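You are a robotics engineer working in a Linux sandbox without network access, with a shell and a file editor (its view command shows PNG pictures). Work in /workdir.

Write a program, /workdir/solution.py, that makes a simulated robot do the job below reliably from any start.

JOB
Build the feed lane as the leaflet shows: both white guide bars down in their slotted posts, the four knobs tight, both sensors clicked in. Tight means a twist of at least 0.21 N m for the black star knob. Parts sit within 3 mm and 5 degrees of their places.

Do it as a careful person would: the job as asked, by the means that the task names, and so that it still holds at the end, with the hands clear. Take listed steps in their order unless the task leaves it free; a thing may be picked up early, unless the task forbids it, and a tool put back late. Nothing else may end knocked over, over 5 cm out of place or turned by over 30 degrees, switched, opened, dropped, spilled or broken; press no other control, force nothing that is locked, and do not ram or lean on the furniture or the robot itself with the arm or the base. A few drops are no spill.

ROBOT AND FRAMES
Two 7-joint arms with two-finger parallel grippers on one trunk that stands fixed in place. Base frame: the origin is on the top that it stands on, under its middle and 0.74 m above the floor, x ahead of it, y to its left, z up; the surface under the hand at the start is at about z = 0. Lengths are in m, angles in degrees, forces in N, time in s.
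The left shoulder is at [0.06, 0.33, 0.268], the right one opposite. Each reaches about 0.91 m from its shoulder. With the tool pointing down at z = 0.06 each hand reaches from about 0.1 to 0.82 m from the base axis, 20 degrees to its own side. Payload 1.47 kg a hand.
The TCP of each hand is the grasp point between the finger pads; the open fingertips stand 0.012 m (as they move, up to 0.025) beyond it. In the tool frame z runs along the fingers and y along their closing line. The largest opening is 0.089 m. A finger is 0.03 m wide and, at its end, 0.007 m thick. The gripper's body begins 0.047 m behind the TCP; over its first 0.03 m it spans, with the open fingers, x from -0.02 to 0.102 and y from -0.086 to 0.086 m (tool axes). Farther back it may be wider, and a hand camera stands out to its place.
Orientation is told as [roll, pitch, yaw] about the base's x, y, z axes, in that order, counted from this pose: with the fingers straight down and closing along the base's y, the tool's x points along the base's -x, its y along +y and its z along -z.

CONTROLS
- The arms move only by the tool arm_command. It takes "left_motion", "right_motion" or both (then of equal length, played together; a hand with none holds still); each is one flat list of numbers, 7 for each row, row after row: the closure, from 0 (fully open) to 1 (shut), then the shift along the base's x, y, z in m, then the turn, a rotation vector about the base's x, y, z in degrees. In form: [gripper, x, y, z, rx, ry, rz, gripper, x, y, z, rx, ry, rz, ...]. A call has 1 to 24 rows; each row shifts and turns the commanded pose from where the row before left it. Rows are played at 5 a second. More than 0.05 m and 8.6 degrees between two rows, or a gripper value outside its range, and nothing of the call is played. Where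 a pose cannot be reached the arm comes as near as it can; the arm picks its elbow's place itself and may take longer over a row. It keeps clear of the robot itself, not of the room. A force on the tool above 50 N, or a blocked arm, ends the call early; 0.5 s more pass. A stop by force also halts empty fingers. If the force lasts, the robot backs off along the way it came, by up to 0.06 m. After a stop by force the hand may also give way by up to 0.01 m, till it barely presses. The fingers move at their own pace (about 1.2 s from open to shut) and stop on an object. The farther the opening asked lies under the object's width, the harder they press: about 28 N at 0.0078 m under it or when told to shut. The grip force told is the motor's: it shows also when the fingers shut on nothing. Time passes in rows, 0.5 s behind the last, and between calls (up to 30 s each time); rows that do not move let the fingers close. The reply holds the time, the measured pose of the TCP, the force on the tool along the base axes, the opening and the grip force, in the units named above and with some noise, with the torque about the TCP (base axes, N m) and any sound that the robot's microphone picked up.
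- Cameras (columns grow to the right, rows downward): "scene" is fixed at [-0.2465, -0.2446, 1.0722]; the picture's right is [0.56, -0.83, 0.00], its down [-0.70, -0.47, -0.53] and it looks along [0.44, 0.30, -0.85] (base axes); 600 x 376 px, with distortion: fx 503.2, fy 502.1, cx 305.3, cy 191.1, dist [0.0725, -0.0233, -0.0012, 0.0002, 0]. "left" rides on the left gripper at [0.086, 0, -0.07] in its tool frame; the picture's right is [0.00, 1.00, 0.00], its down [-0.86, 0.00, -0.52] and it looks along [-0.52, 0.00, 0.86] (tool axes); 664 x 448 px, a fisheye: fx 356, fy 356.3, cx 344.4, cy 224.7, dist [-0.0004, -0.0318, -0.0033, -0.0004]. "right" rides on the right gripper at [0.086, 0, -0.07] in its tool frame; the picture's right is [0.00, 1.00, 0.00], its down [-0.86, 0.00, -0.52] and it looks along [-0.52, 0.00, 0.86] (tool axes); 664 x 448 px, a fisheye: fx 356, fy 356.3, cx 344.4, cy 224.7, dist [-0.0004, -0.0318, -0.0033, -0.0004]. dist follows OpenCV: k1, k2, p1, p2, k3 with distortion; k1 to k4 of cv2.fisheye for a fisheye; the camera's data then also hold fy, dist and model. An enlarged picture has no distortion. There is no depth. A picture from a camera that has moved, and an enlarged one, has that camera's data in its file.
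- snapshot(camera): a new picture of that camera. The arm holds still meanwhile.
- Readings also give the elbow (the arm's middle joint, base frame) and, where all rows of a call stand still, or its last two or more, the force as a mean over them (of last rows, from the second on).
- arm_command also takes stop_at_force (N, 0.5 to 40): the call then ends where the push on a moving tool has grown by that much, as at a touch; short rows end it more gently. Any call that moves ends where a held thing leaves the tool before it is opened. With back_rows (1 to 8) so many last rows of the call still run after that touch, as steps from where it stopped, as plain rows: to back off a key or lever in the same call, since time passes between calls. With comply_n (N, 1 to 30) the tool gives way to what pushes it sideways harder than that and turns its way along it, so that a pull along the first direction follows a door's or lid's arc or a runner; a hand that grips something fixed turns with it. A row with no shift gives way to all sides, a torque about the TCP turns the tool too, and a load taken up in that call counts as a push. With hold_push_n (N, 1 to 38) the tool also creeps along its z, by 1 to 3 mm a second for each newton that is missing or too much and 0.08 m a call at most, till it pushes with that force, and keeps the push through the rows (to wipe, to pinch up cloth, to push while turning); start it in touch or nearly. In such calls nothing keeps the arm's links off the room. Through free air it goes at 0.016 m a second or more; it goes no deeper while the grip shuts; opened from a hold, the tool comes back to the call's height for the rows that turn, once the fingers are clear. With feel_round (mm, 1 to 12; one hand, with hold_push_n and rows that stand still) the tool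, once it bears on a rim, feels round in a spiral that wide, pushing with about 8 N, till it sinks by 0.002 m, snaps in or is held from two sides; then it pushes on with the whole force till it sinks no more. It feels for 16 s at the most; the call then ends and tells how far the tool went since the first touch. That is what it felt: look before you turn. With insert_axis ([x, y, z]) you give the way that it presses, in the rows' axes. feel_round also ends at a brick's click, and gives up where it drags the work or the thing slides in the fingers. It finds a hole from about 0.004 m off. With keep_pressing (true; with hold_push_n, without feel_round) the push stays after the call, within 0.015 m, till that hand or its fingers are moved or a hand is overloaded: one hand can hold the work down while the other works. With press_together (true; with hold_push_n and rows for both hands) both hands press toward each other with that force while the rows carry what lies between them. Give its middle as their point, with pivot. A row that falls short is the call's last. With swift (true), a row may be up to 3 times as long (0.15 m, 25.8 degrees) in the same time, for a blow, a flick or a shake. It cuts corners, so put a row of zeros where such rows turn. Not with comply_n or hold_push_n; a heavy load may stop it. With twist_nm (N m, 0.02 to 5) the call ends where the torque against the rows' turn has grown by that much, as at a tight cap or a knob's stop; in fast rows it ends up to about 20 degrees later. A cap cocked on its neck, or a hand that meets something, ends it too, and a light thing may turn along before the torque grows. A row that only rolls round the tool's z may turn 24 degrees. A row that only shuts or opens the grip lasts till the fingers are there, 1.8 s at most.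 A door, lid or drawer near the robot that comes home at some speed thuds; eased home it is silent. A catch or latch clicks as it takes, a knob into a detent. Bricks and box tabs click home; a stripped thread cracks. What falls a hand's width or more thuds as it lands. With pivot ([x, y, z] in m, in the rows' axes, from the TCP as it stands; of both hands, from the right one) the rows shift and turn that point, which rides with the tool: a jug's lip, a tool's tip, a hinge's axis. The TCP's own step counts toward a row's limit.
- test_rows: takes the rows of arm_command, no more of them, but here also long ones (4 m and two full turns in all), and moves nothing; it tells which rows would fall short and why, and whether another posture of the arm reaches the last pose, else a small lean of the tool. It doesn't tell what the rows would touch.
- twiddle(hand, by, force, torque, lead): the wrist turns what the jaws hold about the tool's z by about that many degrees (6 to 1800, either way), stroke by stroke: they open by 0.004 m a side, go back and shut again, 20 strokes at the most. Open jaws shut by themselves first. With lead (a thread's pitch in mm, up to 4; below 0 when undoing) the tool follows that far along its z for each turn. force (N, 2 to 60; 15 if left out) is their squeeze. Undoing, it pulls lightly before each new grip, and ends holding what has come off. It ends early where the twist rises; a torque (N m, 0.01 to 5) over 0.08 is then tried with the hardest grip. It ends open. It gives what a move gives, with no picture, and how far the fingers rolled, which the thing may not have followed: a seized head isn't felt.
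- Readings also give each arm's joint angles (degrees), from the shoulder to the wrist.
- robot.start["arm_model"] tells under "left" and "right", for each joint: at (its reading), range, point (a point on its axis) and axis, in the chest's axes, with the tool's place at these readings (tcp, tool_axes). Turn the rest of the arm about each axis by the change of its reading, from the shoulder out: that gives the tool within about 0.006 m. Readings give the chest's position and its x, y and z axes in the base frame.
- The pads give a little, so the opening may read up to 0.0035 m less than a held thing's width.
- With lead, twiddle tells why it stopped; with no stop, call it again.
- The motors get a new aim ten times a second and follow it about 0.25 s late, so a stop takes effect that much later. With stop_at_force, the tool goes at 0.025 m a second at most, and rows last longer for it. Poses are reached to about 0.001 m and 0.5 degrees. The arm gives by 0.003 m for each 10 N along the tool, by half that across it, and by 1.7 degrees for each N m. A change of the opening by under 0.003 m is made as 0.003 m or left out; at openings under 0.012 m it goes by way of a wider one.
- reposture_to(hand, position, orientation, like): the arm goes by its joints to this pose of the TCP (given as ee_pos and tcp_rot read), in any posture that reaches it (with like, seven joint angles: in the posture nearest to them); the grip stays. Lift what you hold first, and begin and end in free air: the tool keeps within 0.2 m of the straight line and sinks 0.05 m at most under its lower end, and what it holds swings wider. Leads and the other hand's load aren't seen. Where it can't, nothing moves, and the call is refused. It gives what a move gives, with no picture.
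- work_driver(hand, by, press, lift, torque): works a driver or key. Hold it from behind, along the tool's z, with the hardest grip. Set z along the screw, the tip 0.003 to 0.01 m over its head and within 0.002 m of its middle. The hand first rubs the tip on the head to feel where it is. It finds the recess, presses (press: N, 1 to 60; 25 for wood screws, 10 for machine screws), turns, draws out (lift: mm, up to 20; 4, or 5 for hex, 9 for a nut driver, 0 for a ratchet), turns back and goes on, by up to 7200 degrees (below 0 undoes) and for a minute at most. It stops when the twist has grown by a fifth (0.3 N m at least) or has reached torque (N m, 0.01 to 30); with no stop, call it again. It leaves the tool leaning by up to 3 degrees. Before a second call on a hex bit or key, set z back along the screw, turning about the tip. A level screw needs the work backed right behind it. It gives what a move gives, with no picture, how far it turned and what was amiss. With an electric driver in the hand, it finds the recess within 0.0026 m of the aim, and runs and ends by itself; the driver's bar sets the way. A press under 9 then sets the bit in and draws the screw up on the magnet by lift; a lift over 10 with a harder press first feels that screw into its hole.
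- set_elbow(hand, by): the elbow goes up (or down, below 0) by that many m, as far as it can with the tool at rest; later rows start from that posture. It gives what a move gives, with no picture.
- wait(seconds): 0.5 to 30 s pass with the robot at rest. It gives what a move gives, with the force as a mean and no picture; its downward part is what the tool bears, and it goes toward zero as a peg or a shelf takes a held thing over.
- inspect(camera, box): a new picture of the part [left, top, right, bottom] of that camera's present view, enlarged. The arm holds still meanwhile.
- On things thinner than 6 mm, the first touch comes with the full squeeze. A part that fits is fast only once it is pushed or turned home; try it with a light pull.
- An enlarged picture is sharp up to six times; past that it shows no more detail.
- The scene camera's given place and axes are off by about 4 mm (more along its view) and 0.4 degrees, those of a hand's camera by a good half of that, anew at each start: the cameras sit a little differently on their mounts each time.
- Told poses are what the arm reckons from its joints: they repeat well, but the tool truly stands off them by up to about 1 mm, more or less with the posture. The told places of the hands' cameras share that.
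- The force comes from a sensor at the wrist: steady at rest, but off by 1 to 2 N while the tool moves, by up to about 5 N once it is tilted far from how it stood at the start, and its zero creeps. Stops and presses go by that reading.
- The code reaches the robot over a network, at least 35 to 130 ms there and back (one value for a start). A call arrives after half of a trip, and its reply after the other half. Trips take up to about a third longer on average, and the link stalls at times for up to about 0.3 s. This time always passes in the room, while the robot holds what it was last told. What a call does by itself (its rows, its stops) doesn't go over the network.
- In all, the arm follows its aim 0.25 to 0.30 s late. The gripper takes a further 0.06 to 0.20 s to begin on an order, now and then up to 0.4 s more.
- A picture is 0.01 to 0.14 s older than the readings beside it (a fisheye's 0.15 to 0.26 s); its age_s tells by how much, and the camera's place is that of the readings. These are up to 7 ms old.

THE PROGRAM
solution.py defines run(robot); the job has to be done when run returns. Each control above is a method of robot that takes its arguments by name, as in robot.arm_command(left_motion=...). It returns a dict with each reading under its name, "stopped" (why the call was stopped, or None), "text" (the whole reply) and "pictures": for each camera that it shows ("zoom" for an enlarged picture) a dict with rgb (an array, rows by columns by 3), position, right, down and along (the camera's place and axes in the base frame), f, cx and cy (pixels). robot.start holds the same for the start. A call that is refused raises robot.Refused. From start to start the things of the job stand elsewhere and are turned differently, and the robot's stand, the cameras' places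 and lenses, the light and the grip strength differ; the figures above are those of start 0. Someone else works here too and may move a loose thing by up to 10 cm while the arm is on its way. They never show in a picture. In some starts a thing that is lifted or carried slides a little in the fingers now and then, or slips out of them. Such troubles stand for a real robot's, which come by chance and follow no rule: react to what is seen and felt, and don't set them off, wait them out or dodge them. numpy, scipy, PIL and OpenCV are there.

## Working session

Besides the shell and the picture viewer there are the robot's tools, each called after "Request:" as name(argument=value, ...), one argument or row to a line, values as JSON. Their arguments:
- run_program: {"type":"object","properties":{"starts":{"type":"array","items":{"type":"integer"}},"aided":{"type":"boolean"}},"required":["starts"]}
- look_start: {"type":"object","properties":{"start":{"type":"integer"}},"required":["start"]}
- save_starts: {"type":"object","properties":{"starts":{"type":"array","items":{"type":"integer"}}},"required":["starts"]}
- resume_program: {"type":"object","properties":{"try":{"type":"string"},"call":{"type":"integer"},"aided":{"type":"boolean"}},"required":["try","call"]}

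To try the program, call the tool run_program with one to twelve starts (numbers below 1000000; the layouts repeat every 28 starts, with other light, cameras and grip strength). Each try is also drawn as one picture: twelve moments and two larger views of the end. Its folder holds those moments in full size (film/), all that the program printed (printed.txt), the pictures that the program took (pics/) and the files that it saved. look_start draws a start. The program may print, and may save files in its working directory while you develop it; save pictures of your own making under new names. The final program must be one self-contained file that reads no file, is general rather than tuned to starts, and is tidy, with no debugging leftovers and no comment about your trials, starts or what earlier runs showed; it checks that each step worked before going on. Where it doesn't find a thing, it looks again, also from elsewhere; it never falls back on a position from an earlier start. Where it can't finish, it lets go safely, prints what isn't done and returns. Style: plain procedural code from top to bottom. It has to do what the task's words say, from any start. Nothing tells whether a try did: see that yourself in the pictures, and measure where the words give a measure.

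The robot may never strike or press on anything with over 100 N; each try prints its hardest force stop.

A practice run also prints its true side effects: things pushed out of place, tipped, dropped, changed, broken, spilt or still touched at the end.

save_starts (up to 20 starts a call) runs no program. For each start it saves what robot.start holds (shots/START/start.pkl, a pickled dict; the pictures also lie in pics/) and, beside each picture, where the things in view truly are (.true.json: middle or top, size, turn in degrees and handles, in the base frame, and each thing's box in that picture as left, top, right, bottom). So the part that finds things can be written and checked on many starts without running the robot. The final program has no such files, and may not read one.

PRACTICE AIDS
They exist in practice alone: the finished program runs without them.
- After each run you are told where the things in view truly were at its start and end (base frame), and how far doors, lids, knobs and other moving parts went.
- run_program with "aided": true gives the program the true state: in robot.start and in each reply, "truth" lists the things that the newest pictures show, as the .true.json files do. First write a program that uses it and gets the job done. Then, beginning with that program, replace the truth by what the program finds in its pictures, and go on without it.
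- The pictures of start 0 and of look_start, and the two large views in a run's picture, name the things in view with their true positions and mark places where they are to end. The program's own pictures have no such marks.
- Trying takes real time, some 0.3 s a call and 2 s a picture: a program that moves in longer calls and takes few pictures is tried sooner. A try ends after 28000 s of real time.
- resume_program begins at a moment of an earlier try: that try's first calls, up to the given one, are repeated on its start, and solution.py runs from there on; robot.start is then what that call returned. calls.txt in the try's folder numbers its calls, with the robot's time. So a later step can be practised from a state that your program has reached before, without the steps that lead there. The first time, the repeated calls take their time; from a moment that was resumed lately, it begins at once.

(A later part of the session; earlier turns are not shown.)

```bash
cd /workdir && ls && wc -l src/*.py && cat src/a_geom.py src/b_arm.py
```

```text
armfit.py
build.sh
dev.py
devp.py
e1.py
e2.py
e3.py
e4.py
e5.py
e6.py
e7.py
e8.py
e9.py
explib.py
iktest.py
kin0.py
lib.py
mont.py
mounts.pkl
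offl.py
pics
plate_fit.pkl
ra.pkl
rb.pkl
runs
shots
solution.py
src
start0
t1.py
t2.py
t3.py
t4.py
t5.py
t6.py
t7.py
t8.py
t9.py
t_col.py
t_self.py
tri.py
truths.py
   65 src/a_geom.py
  193 src/b_arm.py
  243 src/c_move.py
  109 src/d_models.py
  157 src/e_see.py
  233 src/f_find.py
   19 src/z_tmp.py
 1019 total
"""Builds the feed lane: finds the plate and the parts with the hand cameras, then fits
strips, stop block, posts, guide bars, bridges, knobs and sensors in the leaflet's order."""
import time
from types import SimpleNamespace

import cv2
import numpy as np
from scipy.optimize import least_squares
from scipy.spatial.transform import Rotation

HANDS = ("left", "right")
cell = SimpleNamespace()        # the robot, its last reply and all that is known about the bench
inv, norm = np.linalg.inv, np.linalg.norm


# ------------------------------------------------------------------ poses (4 x 4 matrices)

def pose(shift=(0, 0, 0), turn=(0, 0, 0)):
    """A pose from a shift (m) and a rotation vector (degrees)."""
    T = np.eye(4)
    T[:3, :3] = Rotation.from_rotvec(turn, degrees=True).as_matrix()
    T[:3, 3] = shift
    return T


def flat(x=0.0, y=0.0, z=0.0, yaw=0.0):
    return pose((x, y, z), (0, 0, yaw))


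def carry(T, points):
    return np.asarray(points) @ T[:3, :3].T + T[:3, 3]


def turn_between(A, B):
    """The rotation vector (base axes, degrees) that turns A into B."""
    return Rotation.from_matrix(B[:3, :3] @ A[:3, :3].T).as_rotvec(degrees=True)


def apart(A, B):
    return norm(B[:3, 3] - A[:3, 3]), norm(turn_between(A, B))


def nudged(T, shift=(0, 0, 0), turn=(0, 0, 0)):
    """T shifted along, and turned on the spot about, the base axes."""
    N = pose(turn=turn) @ T
    N[:3, 3] = T[:3, 3] + shift
    return N


def raised(T, height):
    return nudged(T, (0, 0, height))


def between(A, B, step, angle):
    """Poses on the straight way from A (left out) to B."""
    shift, turn = B[:3, 3] - A[:3, 3], turn_between(A, B)
    n = int(max(1, np.ceil(norm(shift) / step), np.ceil(norm(turn) / angle)))
    return [nudged(A, shift * k / n, turn * k / n) for k in range(1, n + 1)]


def unit(v):
    return v / np.maximum(norm(v, axis=-1, keepdims=True), 1e-12)


DOWN = pose(turn=(0, 180, 0))   # the tool at orientation [0, 0, 0]


# ------------------------------------------------------------------ the robot's shape

# Capsules (link, end, end, radius) with all joints at zero; x, inward, z from the shoulder.
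ARM_CAPSULES = [
    (0, (0, 0, -0.22), (0, 0, 0), 0.05),
    (2, (0, 0.03, 0), (0, 0.076, 0), 0.048),
    (2, (0, 0.076, 0), (0, 0.076, 0.105), 0.048),
    (2, (0, 0.076, 0.105), (0, 0, 0.11), 0.047),
    (2, (0, 0, 0.11), (0, 0, 0.19), 0.046),
    (3, (0, 0, 0.19), (0.025, 0.028, 0.27), 0.045),
    (3, (0.0525, 0.028, 0.293), (0.0525, -0.03, 0.293), 0.044),
    (4, (0.0525, -0.075, 0.293), (-0.025, -0.072, 0.375), 0.042),
    (4, (-0.025, -0.072, 0.375), (-0.025, 0, 0.38), 0.042),
    (4, (-0.025, 0, 0.38), (-0.025, 0, 0.48), 0.041),
    (5, (-0.025, 0, 0.48), (-0.025, -0.06, 0.56), 0.034),
    (5, (-0.025, -0.06, 0.59), (-0.025, -0.055, 0.6355), 0.036),
    (6, (-0.025, 0, 0.6355), (-0.101, 0, 0.66), 0.041),
    (6, (-0.101, 0, 0.645), (-0.101, 0, 0.725), 0.040)]
# The camera mast between the arms, in the base frame.
MAST_CAPSULES = [((0, 0, 0), (0, 0, 0.02), 0.056), ((0, 0, 0.05), (0, 0, 0.08), 0.04),
                 ((-0.085, 0, 0.105), (0.055, 0, 0.105), 0.033), ((0, 0, 0.12), (-0.16, 0, 0.73), 0.022),
                 ((-0.16, 0, 0.73), (-0.16, 0, 0.85), 0.022), ((-0.13, -0.04, 0.84), (-0.13, 0.04, 0.84), 0.055)]
# The gripper's housing and camera as spheres (x, y, z, radius) in the tool frame.
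HOUSING = np.array([(0, 0, -0.128, 0.041), (0, 0.016, -0.097, 0.035), (0, -0.016, -0.097, 0.035),
                    (0, -0.033, -0.067, 0.023), (0, -0.011, -0.067, 0.023), (0, 0.011, -0.067, 0.023),
                    (0, 0.033, -0.067, 0.023), (-0.045, 0, -0.105, 0.025), (0.06, 0, -0.105, 0.013),
                    (0.089, 0, -0.077, 0.021)])
FULL_GAP = 0.0888
PAIRS_APART = {0: 4, 2: 5, 3: 6, 4: 7}      # link: the first later link that can meet it


def beads(a, b, radius):
    points = np.linspace(a, b, int(np.ceil(norm(np.subtract(a, b)) / (0.8 * radius))) + 1)
    return np.c_[points, np.full(len(points), radius)]


def tip_reach(gap):
    """How far the fingertips stand beyond the TCP; the fingers swing on 55 mm links."""
    return np.sqrt(0.055 ** 2 - (gap / 2 - 0.009) ** 2) - 0.0302


def finger_spheres(gap):
    tip = tip_reach(gap)
    rows = [(x, r, back, r) for back, r, xs in ((0.0035, 0.0035, (-0.012, -0.004, 0.004, 0.012)),
                                                (0.010, 0.005, (-0.011, 0, 0.011)),
                                                (0.019, 0.007, (-0.009, 0, 0.009)),
                                                (0.031, 0.0095, (-0.007, 0.007)),
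                                                (0.045, 0.013, (-0.004, 0.004))) for x in xs]
    rows += [(0, 0.024, 0.062, 0.016), (0, 0.024, 0.083, 0.016)]
    return np.array([(x, side * (gap / 2 + out), tip - back, r) for x, out, back, r in rows for side in (-1, 1)])


def build_arm(hand):
    """Joint axes, tool and body spheres of one arm, with all joints turned back to zero."""
    told = cell.robot.start["arm_model"][hand]
    chest = np.array(cell.robot.start["chest position"])
    T, points, axes = np.eye(4), [], []
    for point, axis, angle in zip(told["point"] + chest, unit(np.array(told["axis"])), told["at"]):
        points.append(carry(T, point))
        axes.append(T[:3, :3] @ axis)
        T = T @ pose(point, -angle * axis) @ pose(-point)
    tool = pose(told["tcp"] + chest)
    tool[:3, :3] = Rotation.from_matrix(np.array(told["tool_axes"]).T).as_matrix()
    mirror = np.array([1, -np.sign(points[0][1]), 1])
    groups = [(link, beads(points[0] + mirror * a, points[0] + mirror * b, r)) for link, a, b, r in ARM_CAPSULES]
    return SimpleNamespace(points=np.array(points), axes=np.array(axes), tool=T @ tool,
                           limits=np.array(told["range"], float), spheres=np.vstack([s for _, s in groups]),
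                           links=np.concatenate([[link] * len(s) for link, s in groups]))


def link_poses(hand, Q):
    """How each link has moved from its zero place, for postures Q (n x 7, degrees)."""
    arm, a = cell.arms[hand], np.radians(Q)[..., None, None]
    K = np.cross(np.eye(3), arm.axes[:, None])
    steps = np.tile(np.eye(4), (len(Q), 8, 1, 1))
    R = np.eye(3) + np.sin(a) * K + (1 - np.cos(a)) * (K @ K)
    steps[:, 1:, :3, :3] = R
    steps[:, 1:, :3, 3] = arm.points - (R @ arm.points[..., None])[..., 0]
    for k in range(2, 8):
        steps[:, k] = steps[:, k - 1] @ steps[:, k]
    return steps


def tool_poses(hand, Q):
    return link_poses(hand, np.atleast_2d(Q))[:, 7] @ cell.arms[hand].tool


def step_toward(hand, Q, T, damping):
    """One least-norm step of postures Q toward tool pose T, and the error before it."""
    arm, links = cell.arms[hand], link_poses(hand, Q)
    tool = links[:, 7] @ arm.tool
    axes = (links[:, :7, :3, :3] @ arm.axes[..., None])[..., 0]
    points = (links[:, :7, :3, :3] @ arm.points[..., None])[..., 0] + links[:, :7, :3, 3]
    J = np.concatenate([np.cross(axes, tool[:, None, :3, 3] - points), 0.3 * axes], axis=2)
    error = np.c_[T[:3, 3] - tool[:, :3, 3],
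                  0.3 * Rotation.from_matrix(T[:3, :3] @ tool[:, :3, :3].transpose(0, 2, 1)).as_rotvec()]
    pull = np.linalg.solve(J.transpose(0, 2, 1) @ J + damping ** 2 * np.eye(6), error[..., None])
    step = np.degrees((J @ pull)[..., 0])
    return step / np.maximum(1, np.abs(step).max(axis=1, keepdims=True) / 25), norm(error, axis=1)


def postures_for(hand, T, count):
    """Postures that reach tool pose T: from the present one and from scattered ones."""
    arm = cell.arms[hand]
    low, high = arm.limits[:, 0] + 5, arm.limits[:, 1] - 5
    reach = T[:3, 3] - arm.points[0]
    facing = np.degrees(np.arctan2(reach[1], reach[0])) * arm.axes[0, 2]
    Q = np.array([facing, -10, 0, 115, 0, 70, 0]) + cell.rng.normal(size=(count, 7)) * (35, 30, 35, 25, 25, 25, 90)
    Q[count // 2:] = cell.rng.uniform((-175, -100, -175, 60, -175, -60, -175), (175, 60, 175, 175, 175, 120, 175),
                                      (count - count // 2, 7))
    Q[0] = joints(hand)
    for damping in [0.05] * 16 + [0.01] * 14:
        step, error = step_toward(hand, Q, T, damping)
        Q += step
        Q[:, ::2] = (Q[:, ::2] + 180) % 360 - 180
        Q[:, 1::2] = np.clip(Q[:, 1::2], low[1::2], high[1::2])
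    return Q[(error < 5e-4) & (Q >= low).all(axis=1) & (Q <= high).all(axis=1) & (Q[:, 3] > 30)]


def follow(hand, Q, poses):
    """The postures that the arm takes along straight moves through the poses (steps x n x 7),
    and for which of the starting postures Q that goes smoothly."""
    limits = cell.arms[hand].limits
    way, smooth = [Q], np.ones(len(Q), bool)
    for A, B in zip(poses, poses[1:]):
        for T in between(A, B, 0.012, 6):
            before = Q
            for _ in range(2):
                step, error = step_toward(hand, Q, T, 0.004)
                Q = Q + step
            smooth &= (error < 0.002) & (np.abs(Q - before).max(axis=1) < 14) & (Q[:, 3] > 29)
            smooth &= ((Q > limits[:, 0] + 3) & (Q < limits[:, 1] - 3)).all(axis=1)
            way.append(Q)
    return np.array(way), smooth


def hand_spheres(gap, load=None):
    """The gripper, and what it holds, as spheres in the tool frame."""
    return np.vstack([HOUSING, finger_spheres(gap)] + ([] if load is None else [load]))


def body_spheres(hand, Q, gripper):
    """Middles (n x spheres x 3), radii and link numbers of the whole arm in postures Q."""
    arm, links = cell.arms[hand], link_poses(hand, Q)
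    local = np.vstack([arm.spheres[:, :3], carry(arm.tool, gripper[:, :3])])
    owner = np.r_[arm.links, np.full(len(gripper), 7)]
    middles = np.empty((len(Q), len(local), 3))
    for k in np.unique(owner):
        middles[:, owner == k] = local[owner == k] @ links[:, k, :3, :3].transpose(0, 2, 1) + links[:, k, None, :3, 3]
    return middles, np.r_[arm.spheres[:, 3], gripper[:, 3]], owner


def present_spheres(hand, loaded=True):
    gripper = present_gripper(hand) if loaded else hand_spheres(finger_gap(hand))
    middles, radii, owner = body_spheres(hand, joints(hand)[None], gripper)
    return np.c_[middles[0], radii], owner


def sphere_gap(A, ra, B, rb):
    squared = (A ** 2).sum(-1)[..., :, None] + (B ** 2).sum(-1)[..., None, :] - 2 * A @ np.swapaxes(B, -1, -2)
    return (np.sqrt(np.maximum(squared, 0)) - ra[:, None] - rb).min(axis=(-1, -2))


def box_gaps(points, boxes):
    """Signed distance from each point to the nearest of the boxes, each a (pose, half sizes)."""
    gaps = np.full(points.shape[:-1], 1.0)
    for T, half in boxes:
        near = np.abs(points[..., 2] - T[2, 3]) < np.abs(T[2, :3]) @ half + 0.12
        if near.any():
            d = np.abs((points[near] - T[:3, 3]) @ T[:3, :3]) - half
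            gaps[near] = np.minimum(gaps[near], norm(np.maximum(d, 0), axis=-1) + np.minimum(d.max(axis=-1), 0))
    return gaps


def room_gaps(points, boxes):
    """Distance to the walls, the bench top and the boxes."""
    return np.minimum.reduce([cell.wall_x - points[..., 0], points[..., 1] - cell.wall_y, points[..., 2],
                              box_gaps(points, boxes)])


def clearances(hand, Q, gripper, boxes, others):
    """Room to spare in postures Q: of the links and of the hand to the surroundings, and of both
    to the robot itself. `others` are the spheres of the mast and the other arm."""
    middles, radii, owner = body_spheres(hand, Q, gripper)
    free = room_gaps(middles, boxes) - radii
    moving = owner > 0
    own = [sphere_gap(middles[:, moving], radii[moving], others[:, :3], others[:, 3])]
    for link, later in PAIRS_APART.items():
        own.append(sphere_gap(middles[:, owner == link], radii[owner == link],
                              middles[:, owner >= later], radii[owner >= later]))
    return free[:, moving & (owner < 7)].min(axis=1), free[:, owner == 7].min(axis=1), np.min(own, axis=0)
```

```bash
cd /workdir && cat src/c_move.py src/d_models.py
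```

```text
# ------------------------------------------------------------------ moving

LINK_ROOM, SELF_ROOM, TRAVEL_ROOM = 0.018, 0.02, 0.02
PARKINGS = np.array([(0, -20, 0, 105, 0, 95, 0), (-45, -20, 0, 105, 0, 95, 0), (-85, -20, 0, 105, 0, 95, 0),
                     (0, -25, 0, 60, 0, 100, 0), (20, -20, -20, 40, 0, 60, 0), (60, -18, -60, 35, 0, 30, 0),
                     (90, -40, 0, 45, 0, 45, 0), (100, 15, 70, 40, 0, 45, 0), (160, 25, 0, 50, 0, 60, 0)], float)


class Trouble(Exception):
    """A step did not go as planned."""


def other(hand):
    return HANDS[hand == "left"]


def joints(hand):
    return np.array(cell.reply[hand + "_joint angles"], float)


def tcp(hand):
    T = pose(cell.reply[hand + "_ee_pos"])
    T[:3, :3] = Rotation.from_euler("xyz", cell.reply[hand + "_tcp_rot"], degrees=True).as_matrix() @ DOWN[:3, :3]
    return T


def finger_gap(hand):
    return cell.reply[hand + "_finger_gap"]


def force(hand):
    return np.array(cell.reply.get(hand + "_mean force", cell.reply[hand + "_wrist_force"]), float)


def call(control, **arguments):
    """Runs a control that gives readings, and tells why it was stopped, if it was."""
    try:
        cell.reply = getattr(cell.robot, control)(**arguments)
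    except cell.robot.Refused as refusal:
        raise Trouble(f"{control} was refused: {refusal}") from None
    return cell.reply["stopped"]


def rows_through(hand, poses, step, angle):
    rows, A = [], cell.aim[hand]
    for B in poses:
        for T in between(A, B, step, angle):
            rows.append([cell.closure[hand], *(T[:3, 3] - A[:3, 3]), *turn_between(A, T)])
            A = T
    return rows


def play(hand, rows, **options):
    """Plays rows, keeps track of the commanded pose, and tells why they were stopped, if they were."""
    for first in range(0, len(rows), 24):
        batch, aim = np.array(rows[first:first + 24]), cell.aim[hand]
        stopped = call("arm_command", **{hand + "_motion": batch.ravel().tolist()}, **options)
        for row in batch:
            aim = nudged(aim, row[1:4], row[4:])
        now = tcp(hand)
        trust = 0.75 if not stopped and apart(aim, now)[0] < 0.0015 and "hold_push_n" not in options else 0
        cell.aim[hand] = nudged(now, trust * (aim[:3, 3] - now[:3, 3]), trust * turn_between(now, aim))
        if stopped:
            return stopped
    return None


def still(hand, count=1):
    return [[cell.closure[hand], 0, 0, 0, 0, 0, 0]] * count


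def glide(hand, *poses, step=0.03):
    """Straight moves through free air."""
    stopped = play(hand, rows_through(hand, poses, step, 8) + still(hand))
    if stopped or apart(tcp(hand), poses[-1])[0] > 0.006:
        raise Trouble(stopped or "the arm fell short of its aim")


def settle(hand, T):
    """A short move to T, corrected until the tool is there."""
    for _ in range(3):
        glide(hand, T, step=0.015)
        distance, angle = apart(tcp(hand), T)
        if distance < 0.0003 and angle < 0.2:
            break


def set_gap(hand, gap):
    cell.closure[hand] = float(np.clip(1 - gap / FULL_GAP, 0, 1))
    play(hand, still(hand))


def other_spheres(hand, movable=False):
    """The mast and the other arm; of an arm that may yet make way, only its column."""
    spheres, owner = present_spheres(other(hand))
    spheres[:, 3] += 0.008
    return np.vstack([cell.mast, spheres[owner == 0] if movable else spheres])


def plan_moves(hand, poses, gripper, boxes, near=None, hand_room=0.002, count=48):
    """Postures for straight moves through the poses (steps x 7), clear of everything, or None."""
    middles = np.array([carry(T, gripper[:, :3]) for T in poses])
    wrists = [carry(T, (0, 0, -0.247)) - cell.arms[hand].points[0] for T in poses]
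    if (room_gaps(middles, boxes) - gripper[:, 3]).min() < hand_room or norm(wrists, axis=1).max() > 0.725:
        return None
    Q = postures_for(hand, poses[0], count)
    others = other_spheres(hand, movable=True)
    if len(Q):
        links, _, own = clearances(hand, Q, gripper, boxes, others)
        Q = Q[(links > LINK_ROOM) & (own > SELF_ROOM)]
    if not len(Q):
        return None
    ways, smooth = follow(hand, Q, poses)
    ways = ways[:, smooth].transpose(1, 0, 2)
    if not len(ways):
        return None
    links, grip, own = (c.reshape(len(ways), -1).min(axis=1)
                        for c in clearances(hand, ways.reshape(-1, 7), gripper, boxes, others))
    travel = np.abs(ways[:, 0] - (joints(hand) if near is None else near)) @ (1, 1, 1, 1, 1.5, 1, 0.3)
    limits = cell.arms[hand].limits
    spare = np.minimum(ways - limits[:, 0], limits[:, 1] - ways).min(axis=(1, 2))
    cost = (travel / 100 + np.abs(ways[:, 0, [2, 4]]).sum(axis=1) / 150 - 40 * np.minimum(links, 0.06)
            - 80 * np.minimum(own, 0.04) - np.minimum(spare, 15) / 10)
    cost[(links < LINK_ROOM) | (own < SELF_ROOM) | (grip < hand_room)] = np.inf
    return ways[np.argmin(cost)] if np.isfinite(cost.min()) else None


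def joint_line(a, b):
    return np.linspace(a, b, int(np.abs((b - a) * (1, 1, 1, 1, 0.7, 0.7, 0.5)).max() / 2.5) + 2)


def plan_travel(hand, goal):
    """A clear way by the joints to posture `goal`: straight, else by two trees that grow together."""
    start, gripper, boxes, others = joints(hand), present_gripper(hand), obstacles(), other_spheres(hand)
    ends = np.array([start, goal])
    at_ends = np.array(clearances(hand, ends, gripper, boxes, others)) - 0.003
    wanted = np.array([[LINK_ROOM + 0.008], [TRAVEL_ROOM], [SELF_ROOM + 0.006]])
    slant = np.degrees(np.arccos(np.clip(-tool_poses(hand, ends)[:, 2, 2], -1, 1))).max()
    most_slant = slant + 50 if cell.held[hand] else 181

    def clear(Q):
        from_ends = np.abs(Q[:, None] - ends).max(axis=2)
        needed = np.minimum(wanted, (at_ends[:, None] + 0.001 * from_ends).min(axis=2))
        upright = -tool_poses(hand, Q)[:, 2, 2] > np.cos(np.radians(min(most_slant, 180))) - 1e-6
        return (np.array(clearances(hand, Q, gripper, boxes, others)) >= needed).all(axis=0) & upright

    def grow(tree, target):
        nearest = min(range(len(tree)), key=lambda k: norm((tree[k][0] - target)[:6]))
        line = joint_line(tree[nearest][0], target)
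        good = int(np.cumprod(clear(line)).sum())
        if good == len(line) or good > 4:
            tree.append((line[-1] if good == len(line) else line[good - 3], nearest))
        return good == len(line)

    def branch(tree):
        k, way = len(tree) - 1, []
        while k is not None:
            way.append(tree[k][0])
            k = tree[k][1]
        return way

    trees, limits = ([(start, None)], [(goal, None)]), cell.arms[hand].limits
    if clear(joint_line(start, goal)).all():
        return [goal]
    for attempt in range(700):
        a, b = trees[attempt % 2], trees[1 - attempt % 2]
        sample = start + cell.rng.uniform() * (goal - start) + cell.rng.normal(size=7) * min(12 + attempt / 3, 70)
        size = len(a)
        grow(a, np.clip(sample, np.maximum(limits[:, 0] + 6, (-180, -180, -180, 32, -180, -180, -180)), limits[:, 1] - 6))
        if len(a) > size and grow(b, a[-1][0]):
            way = branch(trees[0])[::-1] + branch(trees[1])[1:]
            break
    else:
        raise Trouble("no clear way for the arm")
    for _ in range(2):
        points = np.vstack([way[0]] + [np.linspace(p, q, 5)[1:] for p, q in zip(way, way[1:])])
        k, way = 0, [points[0]]
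        while k < len(points) - 1:
            k = next(j for j in range(len(points) - 1, k, -1)
                     if j == k + 1 or clear(joint_line(points[k], points[j])).all())
            way.append(points[k])
        way.reverse()
    return way[1:]


def reposture(hand, posture):
    T = tool_poses(hand, posture)[0]
    angles = Rotation.from_matrix(T[:3, :3] @ DOWN[:3, :3].T).as_euler("xyz", degrees=True)
    stopped = call("reposture_to", hand=hand, position=T[:3, 3].tolist(), orientation=angles.tolist(),
                   like=posture.tolist())
    cell.aim[hand] = tcp(hand) if stopped else T
    if stopped:
        raise Trouble(stopped)


def travel(hand, goal):
    """Takes the arm to a posture in legs short enough for it to keep to the planned way."""
    for _ in range(4):
        for corner in plan_travel(hand, goal):
            start = joints(hand)
            legs = int(np.abs((corner - start) * (1, 1, 1, 1, 0.7, 0.7, 0.35)).max() / 50) + 1
            strayed = False
            for posture in np.linspace(start, corner, legs + 1)[1:]:
                reposture(hand, posture)
                strayed = posture_error(hand, posture) > 0.03
                if strayed:
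                    break
            if strayed:
                break
        if posture_error(hand, goal) < 0.012:
            return
    if posture_error(hand, goal) > 0.05:
        raise Trouble("the arm did not take the planned posture")


def posture_error(hand, posture):
    """How far any part of the arm is from where that posture would have it."""
    middles = body_spheres(hand, np.array([joints(hand), posture]), HOUSING)[0]
    return norm(middles[0] - middles[1], axis=1).max()


def make_way(hand, way, sight):
    """Parks the other arm if it stands near the postures that this one is about to take, or in its sight."""
    idle, gripper = other(hand), present_gripper(hand)
    middles, radii, owner = body_spheres(hand, np.vstack([joint_line(joints(hand), way[0])[::3], way[::2]]), gripper)
    swept, radii = middles[:, owner > 0].reshape(-1, 3), np.tile(radii[owner > 0], len(middles))
    swept, radii = np.vstack([swept, sight[:, :3]]), np.r_[radii, sight[:, 3] - 0.04]
    Q = np.vstack([joints(idle), PARKINGS])
    Q[:, 6] = Q[0, 6]
    parked, sizes, owner = body_spheres(idle, Q, present_gripper(idle))
    room = np.array([sphere_gap(p[owner > 0], sizes[owner > 0], swept, radii) for p in parked])
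    cost = np.abs(Q - Q[0]).sum(axis=1) / 200 - 100 * np.minimum(room, 0.06)
    cost[1:][np.min(clearances(idle, Q[1:], present_gripper(idle), obstacles(), other_spheres(idle)), axis=0) < 0.025] = np.inf
    if np.argmin(cost) > 0:
        travel(idle, Q[np.argmin(cost)])


def go_to(hand, way, sight=np.zeros((0, 4))):
    """Brings the arm to the first posture of planned moves."""
    make_way(hand, way, sight)
    travel(hand, way[0])


# ------------------------------------------------------------------ the things' shapes

def rectangle(x, y, half_x, half_y):
    return np.array([(-1, -1), (1, -1), (1, 1), (-1, 1)]) * (half_x, half_y) + (x, y)


def circle(x, y, radius, lobes=0.0):
    angles = np.linspace(0, 2 * np.pi, 36, endpoint=False)
    return (radius + lobes * np.cos(6 * angles))[:, None] * np.c_[np.cos(angles), np.sin(angles)] + (x, y)


def edge(a, b):
    """Samples along an edge: place, step to the next sample, and a normal that stays zero
    for an edge which is seen from every side."""
    count = int(norm(np.subtract(b, a)) / 0.00203) + 1
    step = np.subtract(b, a) / count
    return np.c_[a + (np.arange(count)[:, None] + 0.5) * step, np.tile(step, (count, 1)), np.zeros((count, 3))]


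def rim(outline, z):
    return np.vstack([edge((*a, z), (*b, z)) for a, b in zip(outline, np.roll(outline, -1, axis=0))])


def uprights(outline, low, high):
    return np.vstack([edge((*corner, low), (*corner, high)) for corner in outline])


def flanks(x, y, radius, low, high):
    """The two lines that outline a cylinder; they are moved out to its sides for each view."""
    lines = [edge((x, y, low), (x, y, high)) for _ in range(2)]
    lines[0][:, 6], lines[1][:, 6] = radius, -radius
    return np.vstack(lines)


def prism(outline, low, high):
    """A convex solid as planes (normal, offset), slightly shrunk so as not to hide its own edges."""
    normals = unit((np.roll(outline, -1, axis=0) - outline) @ [[0, -1], [1, 0]])
    planes = np.c_[normals, np.zeros(len(outline)), (normals * outline).sum(axis=1)]
    return np.vstack([planes, (0, 0, 1, high), (0, 0, -1, -low)]) - (0, 0, 0, 0.0001)


def cuboid(half):
    outline = rectangle(0, 0, *half[:2])
    return [rim(outline, half[2]), rim(outline, -half[2]), uprights(outline, -half[2], half[2])], \
           [prism(outline, -half[2], half[2])]


def shape(half, colour, edges, solids, rests=((0, 0, 0),)):
    edges = np.vstack(edges)
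    return SimpleNamespace(half=np.array(half), colour=colour, edges=edges, solids=solids, rests=rests,
                           span=norm(edges[:, :3], axis=1).max() + 0.015)


PLATE_TOP, POCKET_FLOOR, STUD_TOP = 0.016, 0.012, 0.145
CORNERS = rectangle(0, 0, 1, 1)
STUDS = CORNERS * (0.052, 0.166)


def plate_shape():
    outlines = [rectangle(*c, 0.0178, 0.0208) for c in CORNERS * (0.052, 0.159)]
    outlines += [rectangle(x, 0, 0.0098, 0.1208) for x in (-0.02, 0.02)]
    outlines += [rectangle(0, -0.165, 0.0278, 0.0118), rectangle(0, 0, 0.0819, 0.1999)]
    edges = [rim(o, PLATE_TOP) for o in outlines] + [rim(circle(*c, 0.0047), 0.0189) for c in CORNERS * (0.073, 0.191)]
    for c in STUDS:
        edges += [rim(circle(*c, 0.003), STUD_TOP), flanks(*c, 0.004, 0.127, STUD_TOP - 0.001)]
    return shape((0.082, 0.2, PLATE_TOP), "dark", edges, [prism(circle(*c, 0.0039)[::3], 0, STUD_TOP - 0.001) for c in STUDS])


def post_shape(side=0.0132, back=0.0075):
    outline = np.array([(-0.02, -0.017), (0.02, -0.017), (0.02, -side), (back, -side), (back, side), (0.02, side),
                        (0.02, 0.017), (-0.02, 0.017)])
    edges = [rim(o, z) for o in (outline, circle(-0.007, 0, 0.0048)) for z in (-0.0525, 0.0525)]
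    walls = [rectangle((back - 0.02) / 2, 0, (back + 0.02) / 2, 0.017)]
    walls += [rectangle(0, s * (0.017 + side) / 2, 0.02, (0.017 - side) / 2) for s in (-1, 1)]
    return shape((0.02, 0.017, 0.0525), "light", edges + [uprights(outline, -0.0525, 0.0525)],
                 [prism(o, -0.0525, 0.0525) for o in walls])


def knob_shape():
    edges = [rim(circle(0, 0, 0.01385, 0.0008), 0.012), rim(circle(0, 0, 0.005)[::6], 0.012)]
    edges += [rim(circle(0, 0, 0.0157, 0.0008), z) for z in (0.0098, 0.0015)]
    return shape((0.0165, 0.015, 0.012), "dark", edges,
                 [prism(circle(0, 0, 0.0164)[::6], 0.0015, 0.0098), prism(circle(0, 0, 0.0146)[::6], -0.012, 0.012)])


def sensor_shape():
    steps = ((0.009, -0.0262, -0.003), (0.013, -0.003, 0.002), (0.0105, 0.002, 0.0262))
    edges = [e for r, low, high in steps
             for e in (rim(circle(0, 0, r), low), rim(circle(0, 0, r), high), flanks(0, 0, r, low, high))]
    return shape((0.013, 0.013, 0.027), "orange", edges, [prism(circle(0, 0, r)[::2], low, high) for r, low, high in steps],
                 rests=((0, 0, 0), (0, 90, 0)))


def box_shape(half, colour, holes=(), rests=((0, 0, 0),)):
    """A box, with holes (x, y, radius) that go through it from the top."""
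    edges, solids = cuboid(half)
    return shape(half, colour, edges + [rim(circle(*h), z) for h in holes for z in (-half[2], half[2])], solids, rests)


PLATE = plate_shape()
LEAFLET = box_shape((0.07, 0.222, 0.158), None)
FINGER = box_shape((0.017, 0.007, 0.031), None)
SHAPES = {"plate": PLATE, "post": post_shape(), "knob": knob_shape(), "sensor": sensor_shape(),
          "strip": box_shape((0.12, 0.009, 0.008), "green"), "block": box_shape((0.0108, 0.0268, 0.0273), "red"),
          "bar": box_shape((0.1495, 0.0108, 0.049), "light"),
          "bridge": box_shape((0.022, 0.07, 0.006), "blue", [(0, -0.052, 0.0048), (0, 0.052, 0.0048), (0, 0, 0.0096)]),
          "holder": box_shape((0.04, 0.017, 0.015), "grey", [(-0.022, 0, 0.0096), (0.022, 0, 0.0096)])}
```

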